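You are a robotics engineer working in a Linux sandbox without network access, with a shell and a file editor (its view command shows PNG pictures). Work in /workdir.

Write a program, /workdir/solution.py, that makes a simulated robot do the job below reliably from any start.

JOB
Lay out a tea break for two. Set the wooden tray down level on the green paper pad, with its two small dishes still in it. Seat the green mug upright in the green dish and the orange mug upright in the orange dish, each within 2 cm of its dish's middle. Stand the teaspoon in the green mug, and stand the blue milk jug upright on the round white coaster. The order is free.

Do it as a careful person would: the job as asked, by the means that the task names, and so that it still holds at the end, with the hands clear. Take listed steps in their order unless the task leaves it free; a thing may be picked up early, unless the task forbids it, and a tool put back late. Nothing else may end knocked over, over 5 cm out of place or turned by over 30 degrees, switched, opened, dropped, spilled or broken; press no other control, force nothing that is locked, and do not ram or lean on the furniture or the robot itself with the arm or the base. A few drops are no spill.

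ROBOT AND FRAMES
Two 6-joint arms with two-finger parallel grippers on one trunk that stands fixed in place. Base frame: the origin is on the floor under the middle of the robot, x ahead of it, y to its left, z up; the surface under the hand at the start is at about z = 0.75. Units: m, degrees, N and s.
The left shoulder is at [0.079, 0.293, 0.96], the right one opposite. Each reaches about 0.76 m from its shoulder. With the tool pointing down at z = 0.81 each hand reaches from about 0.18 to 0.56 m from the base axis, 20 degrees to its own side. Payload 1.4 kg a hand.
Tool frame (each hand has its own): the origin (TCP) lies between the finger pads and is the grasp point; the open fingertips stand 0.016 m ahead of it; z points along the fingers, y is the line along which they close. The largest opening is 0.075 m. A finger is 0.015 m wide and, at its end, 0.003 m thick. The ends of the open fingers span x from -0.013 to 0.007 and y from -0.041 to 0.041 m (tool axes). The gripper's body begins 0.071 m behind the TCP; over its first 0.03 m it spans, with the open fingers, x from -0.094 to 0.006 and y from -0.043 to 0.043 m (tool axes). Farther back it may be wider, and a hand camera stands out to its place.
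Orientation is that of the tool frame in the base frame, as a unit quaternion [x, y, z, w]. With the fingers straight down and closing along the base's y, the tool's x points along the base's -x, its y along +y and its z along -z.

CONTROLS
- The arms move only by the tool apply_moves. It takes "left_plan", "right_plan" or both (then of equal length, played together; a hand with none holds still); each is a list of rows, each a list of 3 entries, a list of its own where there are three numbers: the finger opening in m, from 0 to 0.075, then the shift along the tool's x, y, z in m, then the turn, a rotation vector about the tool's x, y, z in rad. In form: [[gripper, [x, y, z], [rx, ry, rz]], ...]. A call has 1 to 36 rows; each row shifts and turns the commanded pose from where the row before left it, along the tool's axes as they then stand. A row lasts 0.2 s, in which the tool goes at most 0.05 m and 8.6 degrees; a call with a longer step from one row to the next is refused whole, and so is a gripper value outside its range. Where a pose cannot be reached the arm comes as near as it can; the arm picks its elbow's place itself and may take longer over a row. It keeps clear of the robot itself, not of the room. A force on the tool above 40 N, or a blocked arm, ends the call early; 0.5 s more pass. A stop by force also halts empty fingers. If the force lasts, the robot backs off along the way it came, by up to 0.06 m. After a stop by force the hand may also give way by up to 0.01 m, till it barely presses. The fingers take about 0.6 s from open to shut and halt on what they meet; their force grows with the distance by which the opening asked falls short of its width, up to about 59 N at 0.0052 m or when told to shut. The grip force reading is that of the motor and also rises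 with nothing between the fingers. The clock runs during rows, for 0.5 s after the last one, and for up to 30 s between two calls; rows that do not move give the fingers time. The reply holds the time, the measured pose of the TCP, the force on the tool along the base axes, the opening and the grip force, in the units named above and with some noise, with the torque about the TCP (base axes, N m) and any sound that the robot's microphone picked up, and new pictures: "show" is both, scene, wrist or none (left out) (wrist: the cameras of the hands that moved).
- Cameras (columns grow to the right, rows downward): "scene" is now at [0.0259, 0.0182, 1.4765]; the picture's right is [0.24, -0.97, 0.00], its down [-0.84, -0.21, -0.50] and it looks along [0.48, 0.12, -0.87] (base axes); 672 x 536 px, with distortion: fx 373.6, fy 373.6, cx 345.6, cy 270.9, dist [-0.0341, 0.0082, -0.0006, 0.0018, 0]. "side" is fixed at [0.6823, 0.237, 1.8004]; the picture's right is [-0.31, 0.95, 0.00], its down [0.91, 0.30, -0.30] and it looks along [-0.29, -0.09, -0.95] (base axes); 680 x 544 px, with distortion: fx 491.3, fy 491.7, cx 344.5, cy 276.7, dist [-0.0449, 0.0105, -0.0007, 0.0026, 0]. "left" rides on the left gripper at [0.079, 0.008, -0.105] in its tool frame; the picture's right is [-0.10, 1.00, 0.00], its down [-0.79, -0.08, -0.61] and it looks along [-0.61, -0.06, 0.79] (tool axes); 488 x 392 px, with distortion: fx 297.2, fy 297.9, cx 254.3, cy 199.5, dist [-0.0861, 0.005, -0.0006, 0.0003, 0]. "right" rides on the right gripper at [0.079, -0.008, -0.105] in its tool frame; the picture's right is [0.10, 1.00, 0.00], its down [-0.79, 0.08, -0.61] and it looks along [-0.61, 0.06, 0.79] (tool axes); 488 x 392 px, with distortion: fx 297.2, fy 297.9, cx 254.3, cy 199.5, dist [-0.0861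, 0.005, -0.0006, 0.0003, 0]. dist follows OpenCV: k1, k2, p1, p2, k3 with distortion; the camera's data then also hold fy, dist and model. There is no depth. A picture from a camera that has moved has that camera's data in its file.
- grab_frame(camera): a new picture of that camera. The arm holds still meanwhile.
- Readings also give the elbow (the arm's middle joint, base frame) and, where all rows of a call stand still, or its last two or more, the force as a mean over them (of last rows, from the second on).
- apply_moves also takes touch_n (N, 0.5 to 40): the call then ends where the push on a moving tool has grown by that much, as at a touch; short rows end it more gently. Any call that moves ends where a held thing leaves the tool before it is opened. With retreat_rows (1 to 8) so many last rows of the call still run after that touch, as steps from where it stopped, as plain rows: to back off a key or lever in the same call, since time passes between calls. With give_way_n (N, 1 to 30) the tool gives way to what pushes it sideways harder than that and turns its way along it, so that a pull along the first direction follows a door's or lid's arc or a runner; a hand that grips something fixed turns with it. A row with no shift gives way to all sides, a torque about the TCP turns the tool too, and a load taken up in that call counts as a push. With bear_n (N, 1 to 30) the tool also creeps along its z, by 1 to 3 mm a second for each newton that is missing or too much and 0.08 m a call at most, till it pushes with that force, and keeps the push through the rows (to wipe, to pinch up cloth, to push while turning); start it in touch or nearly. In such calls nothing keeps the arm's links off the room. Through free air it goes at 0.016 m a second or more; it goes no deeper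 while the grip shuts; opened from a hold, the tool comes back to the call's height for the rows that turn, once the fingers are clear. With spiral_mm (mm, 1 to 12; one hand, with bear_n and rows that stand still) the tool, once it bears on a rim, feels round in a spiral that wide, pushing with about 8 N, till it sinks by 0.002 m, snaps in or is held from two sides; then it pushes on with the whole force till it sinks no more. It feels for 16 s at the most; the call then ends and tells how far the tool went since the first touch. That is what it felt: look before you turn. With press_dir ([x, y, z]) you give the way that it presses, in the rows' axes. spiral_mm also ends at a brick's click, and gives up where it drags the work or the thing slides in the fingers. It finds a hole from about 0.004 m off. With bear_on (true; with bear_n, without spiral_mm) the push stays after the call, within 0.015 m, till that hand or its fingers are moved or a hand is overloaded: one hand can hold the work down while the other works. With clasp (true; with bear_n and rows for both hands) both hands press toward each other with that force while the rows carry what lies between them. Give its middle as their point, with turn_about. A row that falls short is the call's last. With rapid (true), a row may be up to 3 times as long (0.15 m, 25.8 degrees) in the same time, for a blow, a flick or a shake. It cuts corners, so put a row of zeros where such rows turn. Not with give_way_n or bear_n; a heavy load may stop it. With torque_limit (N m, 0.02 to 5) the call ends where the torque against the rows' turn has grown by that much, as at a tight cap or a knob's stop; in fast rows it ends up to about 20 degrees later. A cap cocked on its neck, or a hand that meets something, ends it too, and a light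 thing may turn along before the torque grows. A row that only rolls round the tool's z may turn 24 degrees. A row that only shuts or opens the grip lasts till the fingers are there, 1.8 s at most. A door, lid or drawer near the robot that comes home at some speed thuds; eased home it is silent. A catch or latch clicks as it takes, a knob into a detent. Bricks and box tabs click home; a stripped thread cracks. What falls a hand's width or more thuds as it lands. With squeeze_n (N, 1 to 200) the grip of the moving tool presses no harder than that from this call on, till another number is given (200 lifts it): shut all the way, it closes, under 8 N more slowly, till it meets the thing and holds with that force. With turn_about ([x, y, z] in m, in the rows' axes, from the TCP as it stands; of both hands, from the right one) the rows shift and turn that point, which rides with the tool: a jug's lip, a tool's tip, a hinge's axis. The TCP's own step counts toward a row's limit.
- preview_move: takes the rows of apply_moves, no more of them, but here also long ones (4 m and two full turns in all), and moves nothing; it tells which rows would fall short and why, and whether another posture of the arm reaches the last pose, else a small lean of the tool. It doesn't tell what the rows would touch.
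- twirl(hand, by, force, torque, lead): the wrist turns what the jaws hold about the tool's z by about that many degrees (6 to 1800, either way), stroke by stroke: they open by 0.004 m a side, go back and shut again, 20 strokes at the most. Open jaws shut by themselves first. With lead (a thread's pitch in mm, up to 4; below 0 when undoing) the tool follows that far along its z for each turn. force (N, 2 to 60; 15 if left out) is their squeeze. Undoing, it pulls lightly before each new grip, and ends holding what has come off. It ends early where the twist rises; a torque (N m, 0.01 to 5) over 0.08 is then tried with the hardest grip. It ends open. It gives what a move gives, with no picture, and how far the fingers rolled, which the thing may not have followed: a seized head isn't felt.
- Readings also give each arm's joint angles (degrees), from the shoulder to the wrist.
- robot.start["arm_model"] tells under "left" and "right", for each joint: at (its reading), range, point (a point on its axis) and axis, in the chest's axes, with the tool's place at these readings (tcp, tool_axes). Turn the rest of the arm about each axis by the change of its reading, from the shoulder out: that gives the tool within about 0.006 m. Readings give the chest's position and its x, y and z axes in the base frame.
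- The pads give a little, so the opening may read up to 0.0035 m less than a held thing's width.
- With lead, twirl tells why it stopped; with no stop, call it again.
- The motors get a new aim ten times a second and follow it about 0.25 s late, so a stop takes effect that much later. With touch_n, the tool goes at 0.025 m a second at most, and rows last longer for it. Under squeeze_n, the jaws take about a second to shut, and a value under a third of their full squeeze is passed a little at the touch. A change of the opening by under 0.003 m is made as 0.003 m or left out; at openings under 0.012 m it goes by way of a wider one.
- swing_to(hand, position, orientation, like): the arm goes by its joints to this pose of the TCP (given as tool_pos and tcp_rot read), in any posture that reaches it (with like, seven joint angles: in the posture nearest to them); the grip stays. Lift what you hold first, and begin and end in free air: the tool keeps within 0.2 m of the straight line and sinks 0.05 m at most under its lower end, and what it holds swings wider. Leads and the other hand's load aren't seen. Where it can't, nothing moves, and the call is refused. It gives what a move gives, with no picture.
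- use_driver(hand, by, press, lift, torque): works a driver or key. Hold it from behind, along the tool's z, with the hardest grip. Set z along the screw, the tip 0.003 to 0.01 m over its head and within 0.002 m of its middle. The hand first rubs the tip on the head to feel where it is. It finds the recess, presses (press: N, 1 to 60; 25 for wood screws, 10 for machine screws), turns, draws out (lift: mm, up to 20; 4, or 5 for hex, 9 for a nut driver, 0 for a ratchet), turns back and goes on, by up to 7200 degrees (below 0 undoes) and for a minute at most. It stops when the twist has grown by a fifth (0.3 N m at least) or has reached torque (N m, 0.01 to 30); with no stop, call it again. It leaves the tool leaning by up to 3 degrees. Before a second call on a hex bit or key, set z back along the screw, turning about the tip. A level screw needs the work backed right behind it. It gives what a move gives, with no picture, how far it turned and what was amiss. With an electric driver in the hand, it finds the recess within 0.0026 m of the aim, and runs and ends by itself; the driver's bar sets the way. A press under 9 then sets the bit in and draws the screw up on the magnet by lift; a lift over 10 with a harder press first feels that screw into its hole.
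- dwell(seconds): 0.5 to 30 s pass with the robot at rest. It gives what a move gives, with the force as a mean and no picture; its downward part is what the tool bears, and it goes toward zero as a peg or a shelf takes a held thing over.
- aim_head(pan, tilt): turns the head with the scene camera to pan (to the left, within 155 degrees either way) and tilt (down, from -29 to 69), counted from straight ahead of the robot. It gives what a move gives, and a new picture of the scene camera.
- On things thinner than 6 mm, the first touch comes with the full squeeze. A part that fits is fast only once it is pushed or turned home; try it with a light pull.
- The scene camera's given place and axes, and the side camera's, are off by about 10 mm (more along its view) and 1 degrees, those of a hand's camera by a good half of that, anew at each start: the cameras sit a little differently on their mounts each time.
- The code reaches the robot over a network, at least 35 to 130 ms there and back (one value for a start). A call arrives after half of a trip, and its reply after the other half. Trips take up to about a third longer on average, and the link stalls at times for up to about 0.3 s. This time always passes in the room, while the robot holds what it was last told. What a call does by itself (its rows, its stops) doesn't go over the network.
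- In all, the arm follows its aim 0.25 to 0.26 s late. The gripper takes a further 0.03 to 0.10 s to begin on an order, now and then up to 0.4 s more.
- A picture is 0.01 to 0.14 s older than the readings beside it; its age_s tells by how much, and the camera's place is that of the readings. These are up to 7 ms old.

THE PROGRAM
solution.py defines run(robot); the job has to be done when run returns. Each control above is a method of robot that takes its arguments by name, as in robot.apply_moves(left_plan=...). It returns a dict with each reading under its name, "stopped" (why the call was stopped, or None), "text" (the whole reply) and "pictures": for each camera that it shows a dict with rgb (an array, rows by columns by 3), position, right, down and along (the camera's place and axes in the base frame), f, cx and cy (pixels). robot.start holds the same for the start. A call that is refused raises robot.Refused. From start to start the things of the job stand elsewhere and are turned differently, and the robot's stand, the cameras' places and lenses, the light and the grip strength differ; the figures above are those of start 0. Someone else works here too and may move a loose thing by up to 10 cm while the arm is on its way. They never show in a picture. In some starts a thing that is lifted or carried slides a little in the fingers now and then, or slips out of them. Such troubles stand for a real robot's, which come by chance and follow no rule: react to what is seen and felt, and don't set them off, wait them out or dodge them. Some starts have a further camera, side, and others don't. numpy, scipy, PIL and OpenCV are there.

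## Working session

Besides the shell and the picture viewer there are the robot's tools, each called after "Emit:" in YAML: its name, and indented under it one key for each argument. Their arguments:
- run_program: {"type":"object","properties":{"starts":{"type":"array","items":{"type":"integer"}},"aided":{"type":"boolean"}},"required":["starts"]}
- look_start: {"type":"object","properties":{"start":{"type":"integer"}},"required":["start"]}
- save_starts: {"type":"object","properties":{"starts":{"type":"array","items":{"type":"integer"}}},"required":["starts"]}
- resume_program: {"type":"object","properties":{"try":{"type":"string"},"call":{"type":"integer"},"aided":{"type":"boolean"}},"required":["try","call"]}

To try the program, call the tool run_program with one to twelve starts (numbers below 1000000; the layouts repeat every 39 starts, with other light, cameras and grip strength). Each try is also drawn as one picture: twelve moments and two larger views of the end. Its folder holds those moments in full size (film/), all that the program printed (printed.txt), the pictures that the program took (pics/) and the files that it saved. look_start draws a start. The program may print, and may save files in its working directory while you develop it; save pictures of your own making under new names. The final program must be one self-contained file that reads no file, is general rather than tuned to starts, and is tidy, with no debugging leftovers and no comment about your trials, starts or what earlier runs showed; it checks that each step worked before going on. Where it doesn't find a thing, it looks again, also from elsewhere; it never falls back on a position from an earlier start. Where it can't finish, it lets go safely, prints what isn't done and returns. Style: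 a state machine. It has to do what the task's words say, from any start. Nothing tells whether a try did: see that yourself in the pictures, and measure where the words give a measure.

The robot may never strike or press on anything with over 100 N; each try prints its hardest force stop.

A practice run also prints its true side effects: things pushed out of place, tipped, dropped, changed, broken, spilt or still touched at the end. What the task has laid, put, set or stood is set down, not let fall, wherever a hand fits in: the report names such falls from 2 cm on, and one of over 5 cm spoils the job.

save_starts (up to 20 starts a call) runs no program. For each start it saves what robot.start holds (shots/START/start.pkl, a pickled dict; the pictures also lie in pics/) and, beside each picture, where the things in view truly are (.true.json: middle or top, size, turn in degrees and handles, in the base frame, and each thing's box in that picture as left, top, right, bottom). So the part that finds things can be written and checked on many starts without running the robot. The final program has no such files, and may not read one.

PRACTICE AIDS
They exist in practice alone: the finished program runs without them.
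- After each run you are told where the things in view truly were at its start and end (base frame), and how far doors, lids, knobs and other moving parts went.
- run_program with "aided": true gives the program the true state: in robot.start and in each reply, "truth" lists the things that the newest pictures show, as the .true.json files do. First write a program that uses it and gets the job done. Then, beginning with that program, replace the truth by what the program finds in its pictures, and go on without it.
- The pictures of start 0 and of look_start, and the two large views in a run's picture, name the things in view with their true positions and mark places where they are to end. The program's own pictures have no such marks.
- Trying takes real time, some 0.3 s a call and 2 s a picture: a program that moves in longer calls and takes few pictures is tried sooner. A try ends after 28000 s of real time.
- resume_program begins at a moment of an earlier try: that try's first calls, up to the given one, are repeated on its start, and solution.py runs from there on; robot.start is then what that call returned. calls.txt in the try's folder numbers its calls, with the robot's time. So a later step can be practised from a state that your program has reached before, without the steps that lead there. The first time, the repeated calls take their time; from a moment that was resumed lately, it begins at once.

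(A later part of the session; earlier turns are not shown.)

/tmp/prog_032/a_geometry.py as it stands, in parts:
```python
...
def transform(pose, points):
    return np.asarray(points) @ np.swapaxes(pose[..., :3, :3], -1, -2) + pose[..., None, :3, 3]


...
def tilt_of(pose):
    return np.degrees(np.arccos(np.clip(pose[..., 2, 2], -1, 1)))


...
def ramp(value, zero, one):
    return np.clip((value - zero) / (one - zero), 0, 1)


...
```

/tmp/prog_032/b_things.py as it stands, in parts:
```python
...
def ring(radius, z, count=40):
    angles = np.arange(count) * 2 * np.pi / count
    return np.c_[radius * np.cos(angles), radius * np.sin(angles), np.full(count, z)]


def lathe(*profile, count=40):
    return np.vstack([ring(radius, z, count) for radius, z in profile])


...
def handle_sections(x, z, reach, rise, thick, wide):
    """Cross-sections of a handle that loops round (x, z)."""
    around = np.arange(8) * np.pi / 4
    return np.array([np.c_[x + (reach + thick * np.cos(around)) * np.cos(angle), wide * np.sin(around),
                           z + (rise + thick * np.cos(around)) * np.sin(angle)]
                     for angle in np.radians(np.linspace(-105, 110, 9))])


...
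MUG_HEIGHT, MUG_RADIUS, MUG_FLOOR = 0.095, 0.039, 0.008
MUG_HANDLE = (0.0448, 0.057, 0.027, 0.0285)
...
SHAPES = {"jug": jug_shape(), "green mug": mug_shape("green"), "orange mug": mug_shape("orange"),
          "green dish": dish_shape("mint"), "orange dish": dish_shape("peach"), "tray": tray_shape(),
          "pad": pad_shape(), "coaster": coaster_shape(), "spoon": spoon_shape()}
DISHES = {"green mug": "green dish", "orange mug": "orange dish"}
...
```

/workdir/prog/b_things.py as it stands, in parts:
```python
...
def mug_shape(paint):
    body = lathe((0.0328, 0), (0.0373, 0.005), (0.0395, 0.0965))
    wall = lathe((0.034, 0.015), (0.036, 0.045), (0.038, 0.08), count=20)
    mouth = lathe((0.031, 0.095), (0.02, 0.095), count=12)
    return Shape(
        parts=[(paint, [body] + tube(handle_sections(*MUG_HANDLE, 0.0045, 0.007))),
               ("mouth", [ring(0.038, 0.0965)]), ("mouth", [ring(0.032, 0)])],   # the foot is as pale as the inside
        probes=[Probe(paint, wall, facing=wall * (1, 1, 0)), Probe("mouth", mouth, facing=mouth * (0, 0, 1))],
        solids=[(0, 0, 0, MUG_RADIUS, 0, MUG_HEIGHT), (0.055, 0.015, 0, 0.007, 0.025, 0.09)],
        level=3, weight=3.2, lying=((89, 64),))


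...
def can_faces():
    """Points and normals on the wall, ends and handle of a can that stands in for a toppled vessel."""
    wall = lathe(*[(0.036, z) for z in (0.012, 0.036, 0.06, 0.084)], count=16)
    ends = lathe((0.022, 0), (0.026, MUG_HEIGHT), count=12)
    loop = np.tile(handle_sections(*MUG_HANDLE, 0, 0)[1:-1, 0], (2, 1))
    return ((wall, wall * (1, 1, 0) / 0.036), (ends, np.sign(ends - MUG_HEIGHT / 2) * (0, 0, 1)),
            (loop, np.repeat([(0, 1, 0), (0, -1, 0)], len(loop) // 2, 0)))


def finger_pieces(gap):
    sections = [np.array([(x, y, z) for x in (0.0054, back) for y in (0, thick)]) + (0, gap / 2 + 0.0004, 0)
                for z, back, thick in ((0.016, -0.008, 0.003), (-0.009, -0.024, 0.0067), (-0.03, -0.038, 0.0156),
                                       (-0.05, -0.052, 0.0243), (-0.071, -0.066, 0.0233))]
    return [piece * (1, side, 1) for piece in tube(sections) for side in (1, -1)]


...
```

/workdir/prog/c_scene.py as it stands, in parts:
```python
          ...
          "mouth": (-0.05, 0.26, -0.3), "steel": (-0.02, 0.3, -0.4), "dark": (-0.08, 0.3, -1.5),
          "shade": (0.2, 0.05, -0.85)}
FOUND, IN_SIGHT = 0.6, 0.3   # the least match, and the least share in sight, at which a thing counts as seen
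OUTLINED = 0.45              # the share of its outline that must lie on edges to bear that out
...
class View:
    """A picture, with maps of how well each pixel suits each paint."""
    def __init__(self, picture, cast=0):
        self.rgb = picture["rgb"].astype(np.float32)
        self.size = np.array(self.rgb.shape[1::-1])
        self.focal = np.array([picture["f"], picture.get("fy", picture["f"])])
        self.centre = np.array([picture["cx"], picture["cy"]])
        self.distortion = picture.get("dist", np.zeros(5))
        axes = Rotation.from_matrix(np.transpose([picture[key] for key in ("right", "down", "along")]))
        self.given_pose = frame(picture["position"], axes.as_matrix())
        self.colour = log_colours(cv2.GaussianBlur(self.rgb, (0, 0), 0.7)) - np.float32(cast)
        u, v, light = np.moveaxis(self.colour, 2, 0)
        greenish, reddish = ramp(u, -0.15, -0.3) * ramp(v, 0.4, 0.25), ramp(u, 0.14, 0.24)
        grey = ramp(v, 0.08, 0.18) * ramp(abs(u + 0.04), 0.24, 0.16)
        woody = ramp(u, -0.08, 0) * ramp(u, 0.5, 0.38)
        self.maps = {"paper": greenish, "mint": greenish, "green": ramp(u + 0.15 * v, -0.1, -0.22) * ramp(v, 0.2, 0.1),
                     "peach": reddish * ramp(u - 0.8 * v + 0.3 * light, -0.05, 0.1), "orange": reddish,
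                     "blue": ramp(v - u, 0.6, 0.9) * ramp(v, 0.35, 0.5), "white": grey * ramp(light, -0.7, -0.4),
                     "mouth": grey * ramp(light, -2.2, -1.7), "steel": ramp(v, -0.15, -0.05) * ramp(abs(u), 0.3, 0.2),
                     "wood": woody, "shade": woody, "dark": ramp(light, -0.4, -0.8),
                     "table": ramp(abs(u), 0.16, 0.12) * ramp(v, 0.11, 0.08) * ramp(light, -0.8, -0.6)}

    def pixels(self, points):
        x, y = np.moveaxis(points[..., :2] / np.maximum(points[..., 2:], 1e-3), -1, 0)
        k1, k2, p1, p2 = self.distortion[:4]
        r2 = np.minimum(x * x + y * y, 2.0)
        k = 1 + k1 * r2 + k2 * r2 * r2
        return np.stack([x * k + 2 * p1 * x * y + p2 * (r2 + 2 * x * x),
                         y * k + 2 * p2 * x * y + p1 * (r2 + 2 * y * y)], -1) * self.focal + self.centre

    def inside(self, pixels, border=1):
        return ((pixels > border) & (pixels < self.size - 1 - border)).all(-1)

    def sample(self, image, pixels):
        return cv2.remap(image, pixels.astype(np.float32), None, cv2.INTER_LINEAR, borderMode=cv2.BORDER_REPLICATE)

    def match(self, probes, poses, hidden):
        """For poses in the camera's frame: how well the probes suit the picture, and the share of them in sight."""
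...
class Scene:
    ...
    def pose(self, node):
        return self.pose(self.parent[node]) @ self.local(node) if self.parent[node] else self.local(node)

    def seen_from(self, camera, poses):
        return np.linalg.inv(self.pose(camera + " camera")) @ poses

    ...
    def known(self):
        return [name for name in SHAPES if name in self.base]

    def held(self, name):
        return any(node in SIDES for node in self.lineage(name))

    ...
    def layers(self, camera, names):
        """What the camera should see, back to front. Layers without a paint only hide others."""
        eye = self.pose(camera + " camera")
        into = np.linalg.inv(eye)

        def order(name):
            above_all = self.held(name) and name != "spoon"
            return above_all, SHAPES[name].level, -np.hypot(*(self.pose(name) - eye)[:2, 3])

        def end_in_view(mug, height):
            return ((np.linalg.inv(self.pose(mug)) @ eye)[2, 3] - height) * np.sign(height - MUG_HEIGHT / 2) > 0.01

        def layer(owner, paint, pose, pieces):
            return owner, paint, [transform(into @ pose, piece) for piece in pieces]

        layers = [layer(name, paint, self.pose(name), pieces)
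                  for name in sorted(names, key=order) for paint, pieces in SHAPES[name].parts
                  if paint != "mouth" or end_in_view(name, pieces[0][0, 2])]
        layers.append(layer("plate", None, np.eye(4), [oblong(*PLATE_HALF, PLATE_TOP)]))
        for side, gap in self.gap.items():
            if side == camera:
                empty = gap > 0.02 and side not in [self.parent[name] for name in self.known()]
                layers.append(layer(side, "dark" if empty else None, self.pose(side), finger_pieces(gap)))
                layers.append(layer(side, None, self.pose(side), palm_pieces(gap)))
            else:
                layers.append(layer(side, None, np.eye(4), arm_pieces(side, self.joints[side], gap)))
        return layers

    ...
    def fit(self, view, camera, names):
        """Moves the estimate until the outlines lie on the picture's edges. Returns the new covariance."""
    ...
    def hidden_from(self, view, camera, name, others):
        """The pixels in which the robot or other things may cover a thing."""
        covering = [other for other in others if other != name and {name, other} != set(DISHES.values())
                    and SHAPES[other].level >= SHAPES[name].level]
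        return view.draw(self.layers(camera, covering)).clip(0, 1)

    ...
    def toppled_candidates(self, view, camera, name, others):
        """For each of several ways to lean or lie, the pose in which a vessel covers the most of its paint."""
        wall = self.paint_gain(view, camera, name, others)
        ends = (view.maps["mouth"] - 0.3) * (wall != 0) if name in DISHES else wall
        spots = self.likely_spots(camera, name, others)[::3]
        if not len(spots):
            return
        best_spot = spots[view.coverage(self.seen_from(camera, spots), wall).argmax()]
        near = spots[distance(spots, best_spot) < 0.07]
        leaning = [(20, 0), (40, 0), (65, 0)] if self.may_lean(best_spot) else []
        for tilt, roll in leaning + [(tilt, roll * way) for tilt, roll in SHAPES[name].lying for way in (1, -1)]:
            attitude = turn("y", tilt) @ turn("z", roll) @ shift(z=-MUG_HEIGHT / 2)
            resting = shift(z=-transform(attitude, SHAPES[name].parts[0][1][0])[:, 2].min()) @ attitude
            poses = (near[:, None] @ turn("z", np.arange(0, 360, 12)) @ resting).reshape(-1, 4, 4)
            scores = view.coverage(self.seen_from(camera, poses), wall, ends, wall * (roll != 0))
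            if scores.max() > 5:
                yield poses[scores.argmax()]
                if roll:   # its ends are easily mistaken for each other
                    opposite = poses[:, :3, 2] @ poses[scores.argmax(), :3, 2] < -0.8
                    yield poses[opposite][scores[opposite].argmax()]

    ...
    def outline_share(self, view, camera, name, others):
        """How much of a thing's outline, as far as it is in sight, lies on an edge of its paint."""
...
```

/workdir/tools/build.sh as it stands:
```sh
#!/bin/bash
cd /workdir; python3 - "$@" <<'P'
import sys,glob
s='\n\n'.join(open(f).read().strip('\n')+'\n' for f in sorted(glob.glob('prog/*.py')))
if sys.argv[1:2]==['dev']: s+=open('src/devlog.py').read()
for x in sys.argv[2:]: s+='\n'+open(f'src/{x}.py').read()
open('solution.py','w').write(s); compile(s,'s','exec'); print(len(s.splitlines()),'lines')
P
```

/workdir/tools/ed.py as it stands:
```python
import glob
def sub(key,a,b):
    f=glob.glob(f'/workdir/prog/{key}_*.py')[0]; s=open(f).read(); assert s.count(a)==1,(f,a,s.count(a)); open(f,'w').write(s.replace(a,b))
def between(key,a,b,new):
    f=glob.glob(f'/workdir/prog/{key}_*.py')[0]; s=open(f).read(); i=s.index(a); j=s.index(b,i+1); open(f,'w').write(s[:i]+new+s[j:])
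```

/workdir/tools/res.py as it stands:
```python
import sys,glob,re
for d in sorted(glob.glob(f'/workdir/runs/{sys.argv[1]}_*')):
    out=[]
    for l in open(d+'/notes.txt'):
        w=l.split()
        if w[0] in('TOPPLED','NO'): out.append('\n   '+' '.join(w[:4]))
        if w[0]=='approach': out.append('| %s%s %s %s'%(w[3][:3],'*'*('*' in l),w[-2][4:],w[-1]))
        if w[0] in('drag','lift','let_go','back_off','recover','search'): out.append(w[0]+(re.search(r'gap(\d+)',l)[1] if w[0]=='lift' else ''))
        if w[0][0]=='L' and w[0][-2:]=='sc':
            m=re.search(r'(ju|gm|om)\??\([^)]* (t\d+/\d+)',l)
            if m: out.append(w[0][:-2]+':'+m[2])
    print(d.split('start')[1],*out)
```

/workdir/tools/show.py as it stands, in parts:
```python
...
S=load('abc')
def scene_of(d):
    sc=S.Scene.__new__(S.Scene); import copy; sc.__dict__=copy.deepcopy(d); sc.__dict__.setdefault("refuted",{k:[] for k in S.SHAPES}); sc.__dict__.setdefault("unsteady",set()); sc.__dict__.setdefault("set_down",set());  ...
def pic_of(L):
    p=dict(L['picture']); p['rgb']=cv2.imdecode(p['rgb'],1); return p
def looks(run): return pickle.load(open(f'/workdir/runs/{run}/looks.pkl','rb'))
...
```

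View /workdir/out/m1.png

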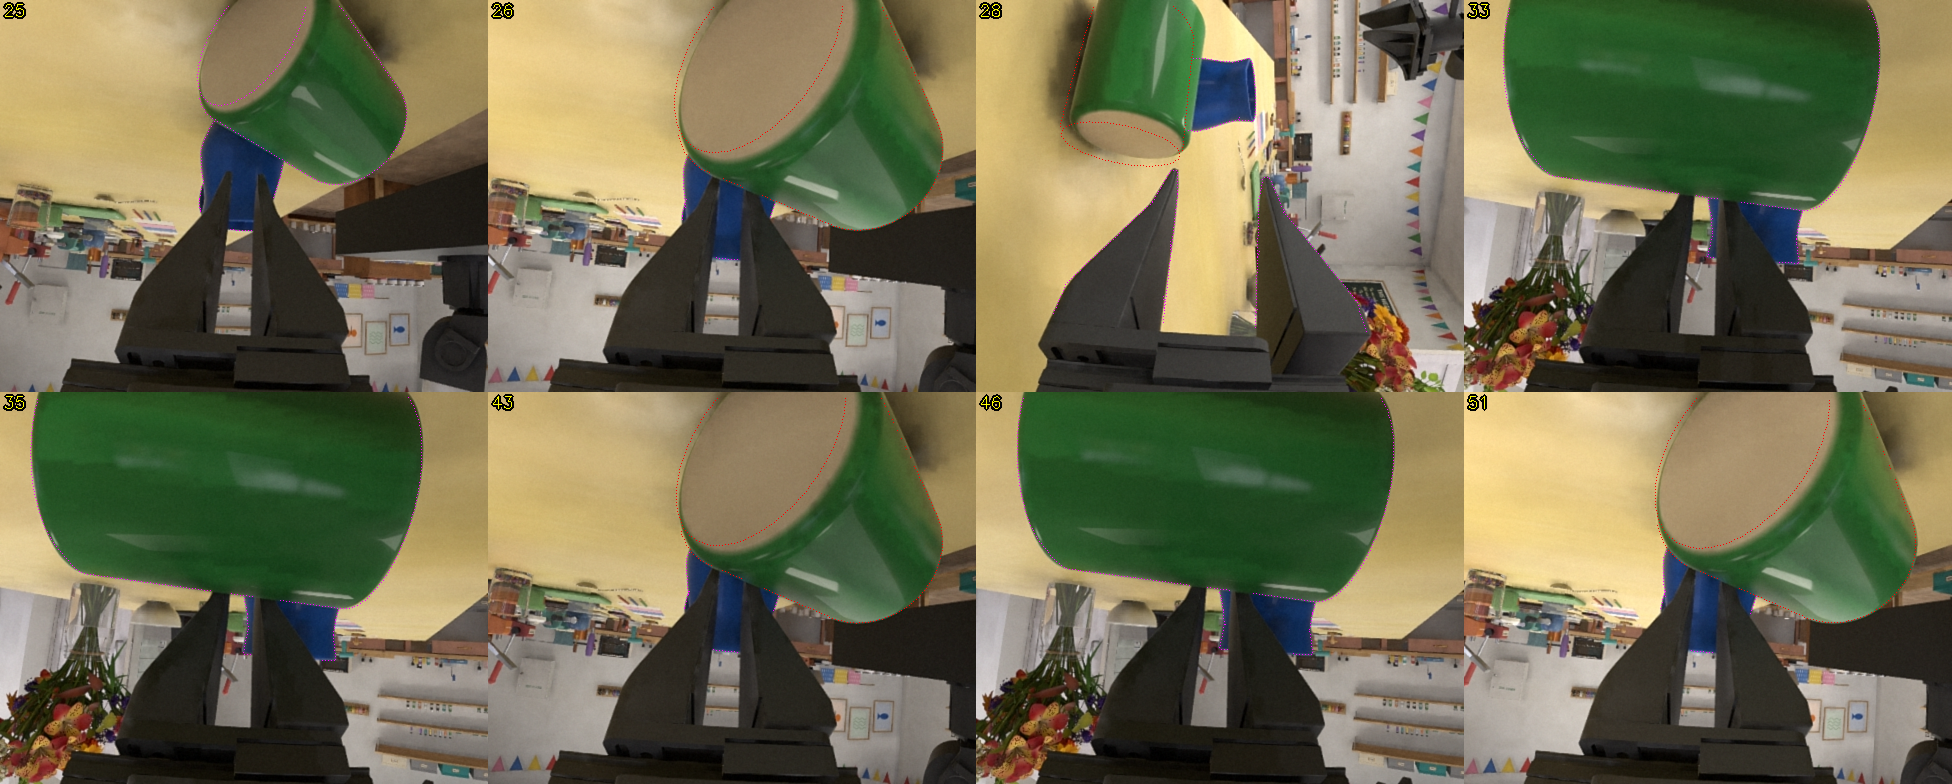

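```bash
cd /workdir && export OMP_NUM_THREADS=1 && cat > /tmp/j.py <<'P'
import sys; sys.path.insert(0,'tools')
from show import *
import glob
for run in sorted(glob.glob('runs/03[12]_*')):
  LK=looks(run[5:]); seen={}
  for i,L in enumerate(LK):
    sc=scene_of(L['after']); cam=L['camera']
    for name in S.DISHES:
        if name not in sc.base or sc.held(name) or S.tilt_of(sc.pose(name))<70 or name in sc.missing: continue
        p=pic_of(L); v=S.View(p,np.median(sc.casts[cam],0)); T=sc.seen_from(cam,sc.pose(name))
        for end,z,sg in (('foot',0,-1),('mouth',.095,1)):
            pts=S.transform(T,S.ring(.015,z,12)); c=-(T[:3,2]*sg)@pts.mean(0)/np.linalg.norm(pts.mean(0)); px=v.pixels(pts)
            if c>0.3 and v.inside(px).all() and pts[:,2].min()>0.03 and seen.get((name,end,cam),0)<2:
                seen[name,end,cam]=seen.get((name,end,cam),0)+1
                print(run[5:],i,cam,name,end,'cos%.1f'%c,np.round(np.median(v.sample(v.colour,px[None])[0],0),2))
P
python3 /tmp/j.py
```

```text
032_start0 20 right green mug foot cos0.5 [-0.01  0.23 -1.12]
032_start0 21 right green mug foot cos0.6 [-0.03  0.2  -0.71]
032_start0 41 left green mug mouth cos0.4 [ 0.02  0.1  -0.07]
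032_start0 47 left green mug mouth cos0.4 [-0.02  0.22 -0.46]
032_start10 29 scene green mug mouth cos0.3 [-0.07  0.27 -0.58]
032_start10 32 scene green mug mouth cos0.4 [-0.07  0.28 -0.59]
032_start10 33 left green mug mouth cos0.4 [-0.06  0.3  -0.79]
032_start20 25 right green mug foot cos0.5 [ 0.02  0.1  -0.51]
032_start25 22 right green mug mouth cos0.7 [-0.1   0.34 -0.98]
032_start25 23 right green mug mouth cos0.7 [-0.08  0.34 -1.1 ]
032_start25 29 scene orange mug foot cos0.4 [ 0.01  0.11 -0.48]
032_start25 35 scene orange mug foot cos0.4 [-0.09  0.33 -0.21]
032_start25 37 right orange mug foot cos0.8 [-0.01  0.12 -0.41]
032_start25 39 right orange mug foot cos0.8 [-0.01  0.12 -0.44]
```

```bash
cd /workdir && export OMP_NUM_THREADS=1 && python3 - <<'P'
import sys; sys.path.insert(0,'tools')
from ed import *
sub('b','''               ("mouth", [ring(0.038, 0.0965)]), ("mouth", [ring(0.032, 0)])],   # the foot is as pale as the inside
''','''               ("mouth", [ring(0.038, 0.0965)]), ("clay", [ring(0.033, 0)])],
''')
sub('b','''    """Points and normals on the wall, ends and handle of a can that stands in for a toppled vessel."""''','''    """Points and normals on the wall, foot, mouth and handle of a can that stands in for a toppled vessel."""''')
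between('b','''    ends = lathe((0.022, 0), (0.026, MUG_HEIGHT), count=12)''','''def finger_pieces''','''    loop = np.tile(handle_sections(*MUG_HANDLE, 0, 0)[1:-1, 0], (2, 1))
    return ((wall, wall * (1, 1, 0) / 0.036), (ring(0.022, 0, 12), np.tile((0, 0, -1), (12, 1))),
            (ring(0.026, MUG_HEIGHT, 12), np.tile((0, 0, 1), (12, 1))),
            (loop, np.repeat([(0, 1, 0), (0, -1, 0)], len(loop) // 2, 0)))


''')
sub('c','''          "shade": (0.2, 0.05, -0.85)}''','''          "shade": (0.2, 0.05, -0.85), "clay": (0, 0.11, -0.45)}''')
sub('c','''                     "wood": woody, "shade": woody, "dark": ramp(light, -0.4, -0.8),
''','''                     "wood": woody, "shade": woody, "dark": ramp(light, -0.4, -0.8),
                     "clay": ramp(abs(u), 0.14, 0.08) * ramp(abs(v - 0.11), 0.1, 0.06) * ramp(light, -1.1, -0.8),
''')
sub('c','''                  if paint != "mouth" or end_in_view(name, pieces[0][0, 2])]''','''                  if paint not in MUG_ENDS or end_in_view(name, pieces[0][0, 2])]''')
sub('c','''        ends = (view.maps["mouth"] - 0.3) * (wall != 0) if name in DISHES else wall
''','''        ends = [(view.maps[paint] - 0.3) * (wall != 0) if name in DISHES else wall for paint in MUG_ENDS]
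''')
sub('c','''wall, ends, wall * (roll != 0))''','''wall, *ends, wall * (roll != 0))''')
sub('c','''FOUND, IN_SIGHT =''','''MUG_ENDS = ("clay", "mouth")   # the paints of a mug's foot and of its inside
FOUND, IN_SIGHT =''')
P
cat > /tmp/j.py <<'P'
import sys; sys.path.insert(0,'tools')
from show import *
LK=looks('032_start20')
for i in (25,26,28,30,32,33,35,43,46,51):
    L=LK[i]; sc=scene_of(L['before']); p=pic_of(L); v=S.View(p,np.median(sc.casts[L['camera']],0)); names=[n for n in sc.known() if n not in sc.missing]
    a=sc.outline_share(v,L['camera'],'green mug',names)
    sc.fit(v,L['camera'],names)
    print(i,round(a,2),round(sc.outline_share(v,L['camera'],'green mug',names),2),v.match(S.SHAPES['green mug'].probes,sc.seen_from(L['camera'],sc.pose('green mug')[None]),sc.hidden_from(v,L['camera'],'green mug',names)))
P
python3 /tmp/j.py; python3 tools/show.py -r 032_start20 25 26 28 30 43 51 032_start25 37 39
```

```text
25 0.03 0.56 (array([0.6947]), array([0.435]))
26 0.24 0.24 (array([0.6791]), array([0.4483]))
28 0.01 0.32 (array([0.2606]), array([0.824]))
30 0.3 0.33 (array([0.2677]), array([1.]))
32 0.12 0.89 (array([0.695]), array([0.3958]))
33 0.84 0.9 (array([0.6929]), array([0.3104]))
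35 0.9 0.91 (array([0.6929]), array([0.3095]))
43 0.22 0.22 (array([0.6759]), array([0.4482]))
46 0.9 0.91 (array([0.6929]), array([0.3102]))
51 0.24 0.24 (array([0.6748]), array([0.4471]))
25 ['green mug', 'jug']
26 []
28 ['green mug', 'jug']
30 ['green mug', 'jug']
43 []
51 []
37 ['coaster', 'green mug', 'orange mug']
39 ['coaster', 'green dish', 'green mug', 'orange dish', 'orange mug', 'spoon', 'tray']
```

View /workdir/out/m1.png

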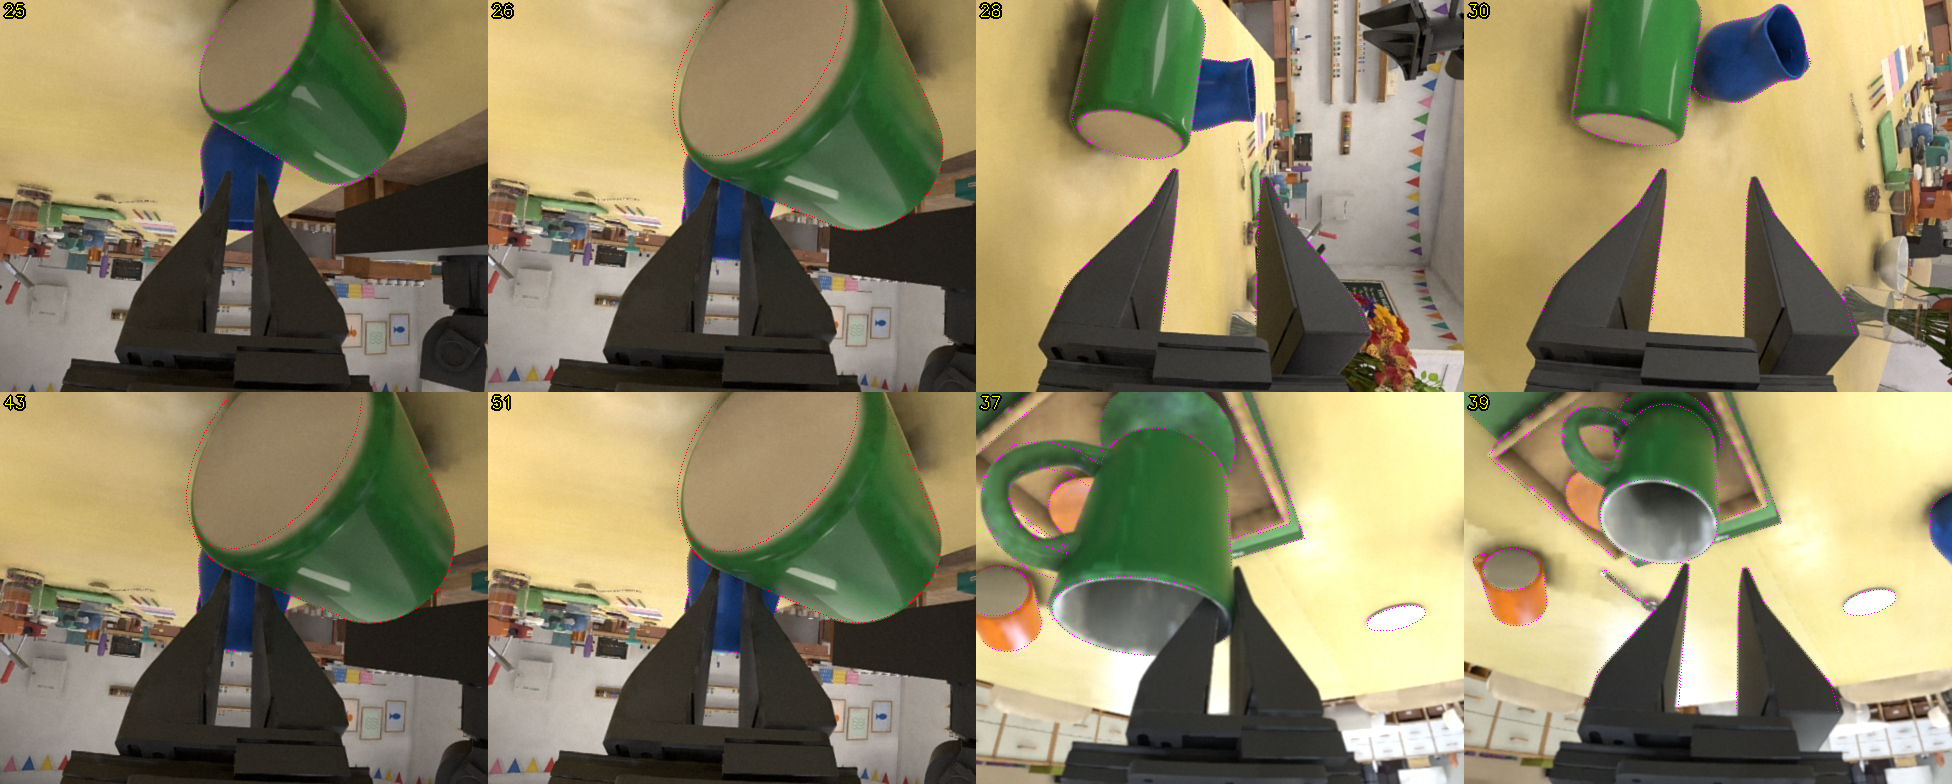

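```bash
cd /workdir && tools/build.sh dev vmug topple
```

```text
2124 lines
```

Emit:
run_program:
  starts: [20,25,4,13]
  aided: true

```text
start 20: the program ran to its end; ended at 284 s after 133 calls; force stops 0; side effects: none; picture: runs/033_start20/film.png
truly, at the start (base frame, m): finished work tray middle [0.55, -0.103, 0.765], turned -90.0 degrees; paper pad middle [0.3, -0.144, 0.753], turned -10.0 degrees; mug middle [0.427, 0.084, 0.797], turned -90.0 degrees; clay trinket dish middle [0.535, -0.059, 0.764], turned -90.0 degrees; mug middle [0.241, -0.425, 0.797], turned -90.0 degrees; clay trinket dish middle [0.565, -0.147, 0.764], turned -90.0 degrees; teaspoon middle [0.413, -0.44, 0.757], turned -115.0 degrees; milk jug middle [0.346, 0.307, 0.8], turned 71.0 degrees; coaster blank middle [0.698, 0.182, 0.752], turned 36.0 degrees
truly, at the end (base frame, m): finished work tray middle [0.301, -0.147, 0.772], turned -100.0 degrees; paper pad middle [0.3, -0.144, 0.753], turned -10.0 degrees; mug middle [0.297, -0.085, 0.827], turned 97.0 degrees; clay trinket dish middle [0.294, -0.102, 0.771], turned -99.0 degrees; mug middle [0.322, -0.183, 0.827], turned 32.0 degrees; clay trinket dish middle [0.308, -0.192, 0.771], turned -100.0 degrees; teaspoon middle [0.413, -0.44, 0.757], turned -115.0 degrees; milk jug middle [0.346, 0.307, 0.8], turned 71.0 degrees; coaster blank middle [0.698, 0.182, 0.752], turned 36.0 degrees
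tries {'tray': 2, 'green mug': 1, 'orange mug': 1} stops 1 t 284.4

start 25: the program ran to its end; ended at 251 s after 117 calls; force stops 0; side effects: none; picture: runs/033_start25/film.png
truly, at the start (base frame, m): finished work tray middle [0.55, -0.062, 0.765], turned -90.0 degrees; paper pad middle [0.323, -0.052, 0.753], turned -90.0 degrees; mug middle [0.312, 0.151, 0.797], turned -90.0 degrees; clay trinket dish middle [0.535, -0.018, 0.764], turned -90.0 degrees; mug middle [0.347, -0.274, 0.797], turned -90.0 degrees; clay trinket dish middle [0.565, -0.106, 0.764], turned -90.0 degrees; teaspoon middle [0.522, -0.208, 0.757], turned 9.0 degrees; milk jug middle [0.523, 0.276, 0.8], turned 93.0 degrees; coaster blank middle [0.732, 0.158, 0.752], turned -127.0 degrees
truly, at the end (base frame, m): finished work tray middle [0.323, -0.051, 0.772], turned -88.0 degrees; paper pad middle [0.323, -0.052, 0.753], turned -90.0 degrees; mug middle [0.306, 0.006, 0.827], turned 72.0 degrees; clay trinket dish middle [0.306, -0.008, 0.771], turned -87.0 degrees; mug middle [0.352, -0.102, 0.827], turned -24.0 degrees; clay trinket dish middle [0.338, -0.094, 0.771], turned -89.0 degrees; teaspoon middle [0.522, -0.208, 0.757], turned 9.0 degrees; milk jug middle [0.523, 0.276, 0.8], turned 93.0 degrees; coaster blank middle [0.732, 0.158, 0.752], turned -127.0 degrees
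tries {'tray': 1, 'green mug': 1, 'orange mug': 2} stops 0 t 251.2

start 4: the program ran to its end; ended at 393 s after 173 calls; force stops 0; side effects: tea mug broken; tea mug was dropped, not set down; picture: runs/033_start4/film.png
truly, at the start (base frame, m): finished work tray middle [0.6, -0.166, 0.765], turned -90.0 degrees; paper pad middle [0.351, -0.187, 0.753], turned 3.0 degrees; mug middle [0.426, 0.071, 0.797], turned -90.0 degrees; clay trinket dish middle [0.585, -0.122, 0.764], turned -90.0 degrees; mug middle [0.316, -0.523, 0.797], turned -90.0 degrees; clay trinket dish middle [0.615, -0.21, 0.764], turned -90.0 degrees; teaspoon middle [0.554, -0.324, 0.757], turned 4.0 degrees; milk jug middle [0.436, 0.26, 0.8], turned -118.0 degrees; coaster blank middle [0.715, 0.141, 0.752], turned -18.0 degrees
truly, at the end (base frame, m): finished work tray middle [0.348, -0.192, 0.772], turned -87.0 degrees; paper pad middle [0.351, -0.187, 0.753], turned 3.0 degrees; mug middle [0.344, -0.166, 0.827], turned -46.0 degrees; clay trinket dish middle [0.331, -0.148, 0.771], turned -87.0 degrees; mug middle [12.07, -85.964, -59.981], turned 103.0 degrees; clay trinket dish middle [0.365, -0.235, 0.771], turned -87.0 degrees; teaspoon middle [0.554, -0.324, 0.757], turned 4.0 degrees; milk jug middle [0.436, 0.26, 0.8], turned -118.0 degrees; coaster blank middle [0.715, 0.141, 0.752], turned -18.0 degrees
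Not done: the orange mug is not in its place at the orange dish (not found: orange mug).
tries {'tray': 1, 'green mug': 3} stops 0 t 392.5

start 13: the program ran to its end; ended at 221 s after 115 calls; force stops 0; side effects: none; picture: runs/033_start13/film.png
truly, at the start (base frame, m): finished work tray middle [0.65, 0.06, 0.765], turned -90.0 degrees; paper pad middle [0.433, 0.023, 0.753], turned -1.0 degrees; mug middle [0.394, 0.429, 0.797], turned -90.0 degrees; clay trinket dish middle [0.635, 0.104, 0.764], turned -90.0 degrees; mug middle [0.36, -0.261, 0.797], turned -90.0 degrees; clay trinket dish middle [0.665, 0.016, 0.764], turned -90.0 degrees; teaspoon middle [0.671, -0.221, 0.757], turned 142.0 degrees; milk jug middle [0.551, 0.296, 0.8], turned 0.0 degrees; coaster blank middle [0.649, 0.445, 0.752], turned -163.0 degrees
truly, at the end (base frame, m): finished work tray middle [0.432, 0.015, 0.772], turned -93.0 degrees; paper pad middle [0.433, 0.023, 0.753], turned -1.0 degrees; mug middle [0.407, 0.063, 0.827], turned 168.0 degrees; clay trinket dish middle [0.419, 0.06, 0.771], turned -94.0 degrees; mug middle [0.461, -0.031, 0.827], turned -4.0 degrees; clay trinket dish middle [0.443, -0.03, 0.771], turned -94.0 degrees; teaspoon middle [0.671, -0.221, 0.757], turned 142.0 degrees; milk jug middle [0.551, 0.296, 0.8], turned 0.0 degrees; coaster blank middle [0.649, 0.445, 0.752], turned -163.0 degrees
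tries {'tray': 1, 'green mug': 1, 'orange mug': 1} stops 0 t 220.7
```

```bash
cd /workdir && python3 tools/res.py 033 | cut -c1-900; tools/build.sh dev dragtest
```

```text
13 | tra 2.6 tilt40 lift5 let_go | gre* 0.3 tilt9 back_off L17:t0/0 | ora* 3.9 tilt49 lift6 L22:t47/46 
   TOPPLED orange 18 L25:t89/89 | gre 0.3 tilt9 lift6 L31:t1/1 let_go L36:t0/0 | ora 4.9 tilt68 lift7 L42:t1/1 let_go L48:t1/0
20 | tra 2.5 tilt4 lift5 recover back_off | tra 3.2 tilt0 lift5 let_go | gre* 0.1 tilt0 lift7 L21:t47/46 
   TOPPLED green 104 L24:t87/89 | ora* 1.0 tilt20 lift6 L29:t87/89 
   TOPPLED orange 21 L32:t87/89 | gre 7.6 tilt63 lift7 L38:t1/3 let_go L43:t1/0 | ora 4.5 tilt44 lift6 L49:t1/3 let_go L54:t0/0
25 | tra 1.8 tilt19 lift5 let_go | gre* 0.4 tilt9 back_off L14:t0/0 | ora* 2.2 tilt20 lift6 L19:t45/45 
   TOPPLED orange 31 L22:t90/89 | gre 0.2 tilt0 lift7 L28:t0/0 let_go L33:t1/0 | ora 2.9 tilt84 back_off L35:t92/89 | ora 2.4 tilt85 lift6 L40:t1/1 let_go L46:t1/0
4 L0:t0/0 | tra 1.5 tilt19 lift5 let_go | gre* 1.1 tilt30 lift6 L16:t46/46 
   TOPPLED green -44 L20:t91/89 | ora* 0.1 tilt0 lift7 L25:t91/89 
   TOPPLED orange 84 L28:t91/89 search L31:t91/89 L33:t90/89 L35:t90/89 L37:t90/89 L39:t90/89 L41:t90/89 L43:t90/89 L45:t90/89 | gre 4.1 tilt88 back_off L48:t91/89 | gre 1.7 tilt90 back_off L53:t91/89 | gre 5.6 tilt73 lift6 L59:t1/1 let_go L64:t0/0 search L67:t0/0 L69:t0/0 L71:t0/0 L73:t0/0 L75:t0/0 L77:t0/0 L79:t0/0 L81:t0/0
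2108 lines
```

Emit:
run_program:
  starts: [13,7,21,30]
  aided: true

```text
start 13: the program ran to its end; ended at 38 s after 13 calls; force stops 0; side effects: none; picture: runs/034_start13/film.png
truly, at the start (base frame, m): finished work tray middle [0.65, 0.06, 0.765], turned -90.0 degrees; paper pad middle [0.433, 0.023, 0.753], turned -1.0 degrees; mug middle [0.394, 0.429, 0.797], turned -90.0 degrees; clay trinket dish middle [0.635, 0.104, 0.764], turned -90.0 degrees; mug middle [0.36, -0.261, 0.797], turned -90.0 degrees; clay trinket dish middle [0.665, 0.016, 0.764], turned -90.0 degrees; teaspoon middle [0.671, -0.221, 0.757], turned 142.0 degrees; milk jug middle [0.551, 0.296, 0.8], turned 0.0 degrees; coaster blank middle [0.649, 0.445, 0.752], turned -163.0 degrees
truly, at the end (base frame, m): finished work tray middle [0.65, 0.06, 0.765], turned -90.0 degrees; paper pad middle [0.433, 0.023, 0.753], turned -1.0 degrees; mug middle [0.394, 0.429, 0.797], turned -90.0 degrees; clay trinket dish middle [0.635, 0.104, 0.764], turned -90.0 degrees; mug middle [0.36, -0.261, 0.797], turned -90.0 degrees; clay trinket dish middle [0.665, 0.016, 0.764], turned -90.0 degrees; teaspoon middle [0.643, -0.146, 0.757], turned 138.0 degrees; milk jug middle [0.551, 0.296, 0.8], turned 0.0 degrees; coaster blank middle [0.649, 0.445, 0.752], turned -163.0 degrees
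Not done: the spoon is not in its place at the green mug (it did not come to rest there).
tries {'spoon': 1} stops 0 t 37.7

start 7: the program ran to its end; ended at 55 s after 19 calls; force stops 0; side effects: none; picture: runs/034_start7/film.png
truly, at the start (base frame, m): finished work tray middle [0.68, 0.0, 0.765], turned -90.0 degrees; paper pad middle [0.442, -0.001, 0.753], turned 176.0 degrees; mug middle [0.487, 0.342, 0.797], turned -90.0 degrees; clay trinket dish middle [0.665, 0.044, 0.764], turned -90.0 degrees; mug middle [0.488, -0.258, 0.797], turned -90.0 degrees; clay trinket dish middle [0.695, -0.044, 0.764], turned -90.0 degrees; teaspoon middle [0.644, -0.222, 0.757], turned -164.0 degrees; milk jug middle [0.616, 0.314, 0.8], turned 87.0 degrees; coaster blank middle [0.78, 0.267, 0.752], turned -24.0 degrees
truly, at the end (base frame, m): finished work tray middle [0.68, 0.0, 0.765], turned -90.0 degrees; paper pad middle [0.442, -0.001, 0.753], turned 176.0 degrees; mug middle [0.487, 0.342, 0.797], turned -90.0 degrees; clay trinket dish middle [0.665, 0.044, 0.764], turned -90.0 degrees; mug middle [0.488, -0.258, 0.797], turned -90.0 degrees; clay trinket dish middle [0.695, -0.044, 0.764], turned -90.0 degrees; teaspoon middle [0.619, -0.32, 0.757], turned -164.0 degrees; milk jug middle [0.616, 0.314, 0.8], turned 87.0 degrees; coaster blank middle [0.78, 0.267, 0.752], turned -24.0 degrees
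Not done: the spoon is not in its place at the green mug (it did not come to rest there).
tries {'spoon': 1} stops 0 t 54.6

start 21: the program ran to its end; ended at 47 s after 19 calls; force stops 0; side effects: none; picture: runs/034_start21/film.png
truly, at the start (base frame, m): finished work tray middle [0.65, -0.041, 0.765], turned -90.0 degrees; paper pad middle [0.423, -0.031, 0.753], turned -90.0 degrees; mug middle [0.333, 0.164, 0.797], turned -90.0 degrees; clay trinket dish middle [0.635, 0.003, 0.764], turned -90.0 degrees; mug middle [0.366, -0.26, 0.797], turned -90.0 degrees; clay trinket dish middle [0.665, -0.085, 0.764], turned -90.0 degrees; teaspoon middle [0.654, -0.342, 0.757], turned -89.0 degrees; milk jug middle [0.611, 0.373, 0.8], turned 87.0 degrees; coaster blank middle [0.727, 0.24, 0.752], turned -119.0 degrees
truly, at the end (base frame, m): finished work tray middle [0.65, -0.041, 0.765], turned -90.0 degrees; paper pad middle [0.423, -0.031, 0.753], turned -90.0 degrees; mug middle [0.333, 0.164, 0.797], turned -90.0 degrees; clay trinket dish middle [0.635, 0.003, 0.764], turned -90.0 degrees; mug middle [0.366, -0.26, 0.797], turned -90.0 degrees; clay trinket dish middle [0.665, -0.085, 0.764], turned -90.0 degrees; teaspoon middle [0.641, -0.342, 0.757], turned -99.0 degrees; milk jug middle [0.611, 0.373, 0.8], turned 87.0 degrees; coaster blank middle [0.727, 0.24, 0.752], turned -119.0 degrees
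Not done: the spoon is not in its place at the green mug (it did not come to rest there).
tries {'spoon': 1} stops 0 t 46.6

start 30: the program ran to its end; ended at 45 s after 16 calls; force stops 0; side effects: none; picture: runs/034_start30/film.png
truly, at the start (base frame, m): finished work tray middle [0.46, -0.389, 0.765], turned -135.0 degrees; paper pad middle [0.286, -0.21, 0.753], turned 135.0 degrees; mug middle [0.409, -0.03, 0.797], turned -135.0 degrees; clay trinket dish middle [0.48, -0.347, 0.764], turned -135.0 degrees; mug middle [0.207, -0.449, 0.797], turned -135.0 degrees; clay trinket dish middle [0.439, -0.431, 0.764], turned -135.0 degrees; teaspoon middle [0.286, -0.549, 0.757], turned -30.0 degrees; milk jug middle [0.611, 0.037, 0.8], turned -113.0 degrees; coaster blank middle [0.74, -0.366, 0.752], turned 60.0 degrees
truly, at the end (base frame, m): finished work tray middle [0.46, -0.389, 0.765], turned -135.0 degrees; paper pad middle [0.286, -0.21, 0.753], turned 135.0 degrees; mug middle [0.409, -0.03, 0.797], turned -135.0 degrees; clay trinket dish middle [0.48, -0.347, 0.764], turned -135.0 degrees; mug middle [0.207, -0.449, 0.797], turned -135.0 degrees; clay trinket dish middle [0.439, -0.431, 0.764], turned -135.0 degrees; teaspoon middle [0.211, -0.638, 0.757], turned -32.0 degrees; milk jug middle [0.611, 0.037, 0.8], turned -113.0 degrees; coaster blank middle [0.74, -0.366, 0.752], turned 60.0 degrees
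Not done: the spoon is not in its place at the green mug (it did not come to rest there).
tries {'spoon': 1} stops 0 t 44.6
```

```bash
cd /workdir && grep -h "DRAG\|approach\|drag" runs/034_start*/notes.txt | cut -c1-200; sed -n '/L25/,/L29/p' runs/033_start4/notes.txt | cut -c1-200
```

```text
approach c4 t11 spoon* r [ 250 -520 1019] gap75.0 cost0.7 tilt24
approach c5 t11 spoon* r [ 250 -520 1018] gap75.1 cost0.6 tilt25
DRAG from [ 648. -390.] -86 to [ 520. -390.] at [2. 2. 6.]
drag c11 t24 spoon* r [ 630 -380  807] gap11.5
approach c4 t11 spoon* r [ 250 -519 1019] gap75.0 cost0.1 tilt9
DRAG from [ 329. -565.] -34 to [ 241. -649.] at [ 2. -1.  5.]
drag c8 t23 spoon* r [ 329 -558  810] gap12.4
approach c4 t12 spoon* r [ 249 -520 1019] gap75.0 cost1.8 tilt24
DRAG from [ 595. -240.] -164 to [ 559. -357.] at [ 0. -2.  6.]
drag c8 t25 spoon* r [ 585 -257  809] gap12.4
  L25sc gm(-36 24 64 y-180 t91/89) om?(-3 -35 53 y1 t47/46) od(0 0 1 y0 t0/0) 
  L26ri gm?(-36 24 64 y-180 t91/89) om(-3 -34 53 y2 t46/46) od?(0 0 1 y0 t0/0) 
set_down c62 t128 orange mug* r [ 271 -462  890] gap7.7
  L27ri gm?(-36 24 64 y-180 t91/89) om(-4 -35 55 y1 t47/47) od?(0 0 1 y0 t0/0) 
TOPPLED orange 84
survey c68 t140 
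  L28sc gm(-35 24 64 y-180 t91/89) om?(-11804 85536 60814 y-88 t0/49) MISSING ['orange mug']
search c70 t145 
  L29si gm(-39 24 67 y-180 t90/89) om?(-11804 85536 60814 y-88 t0/49) 
```

View /workdir/runs/034_start21/film.png

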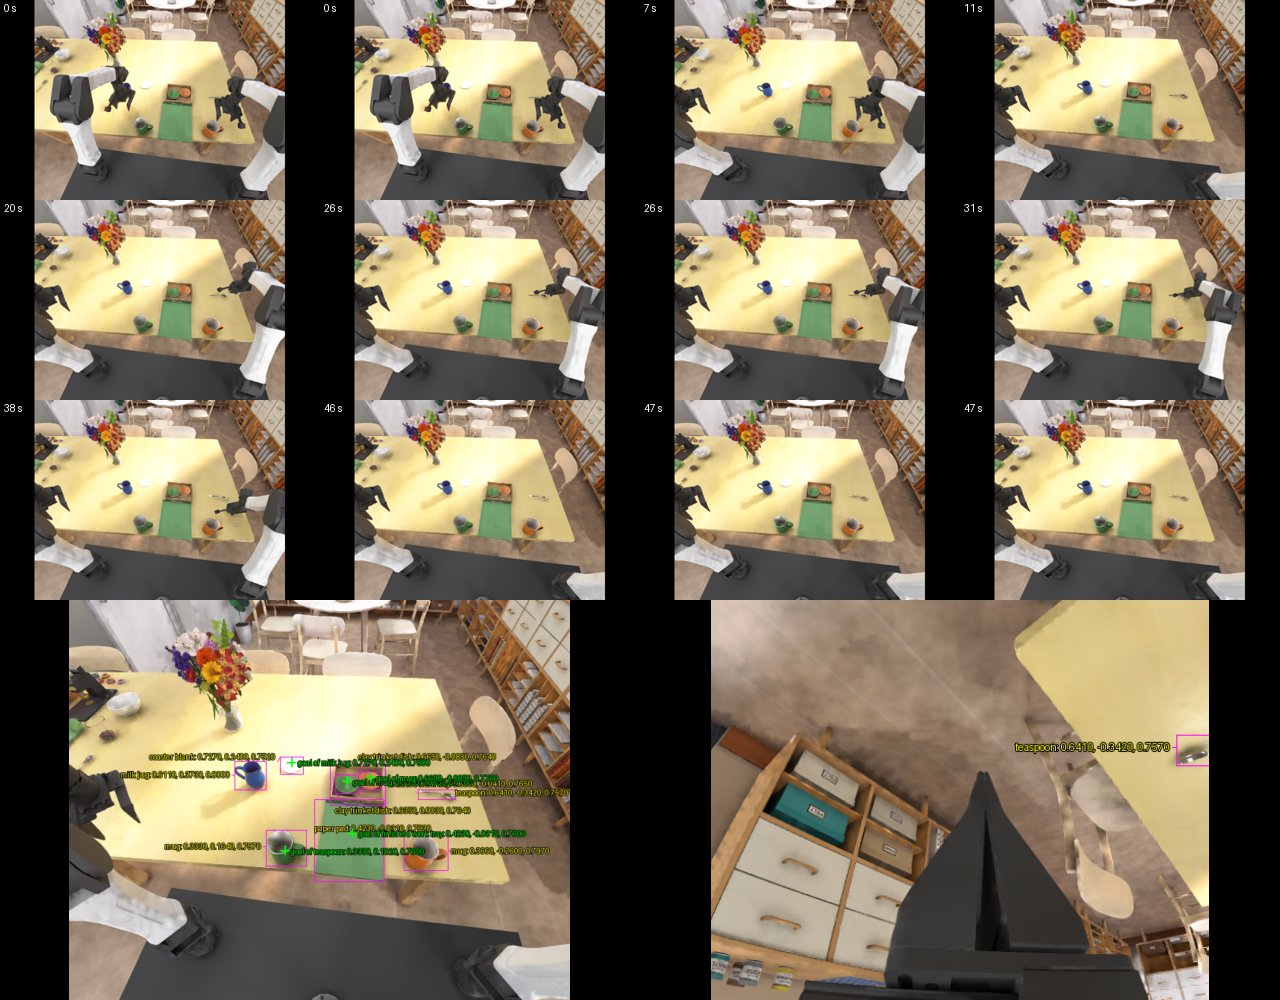

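```bash
cd /workdir && tools/build.sh dev && cp -r prog /tmp/prog_035
```

```text
2098 lines
```

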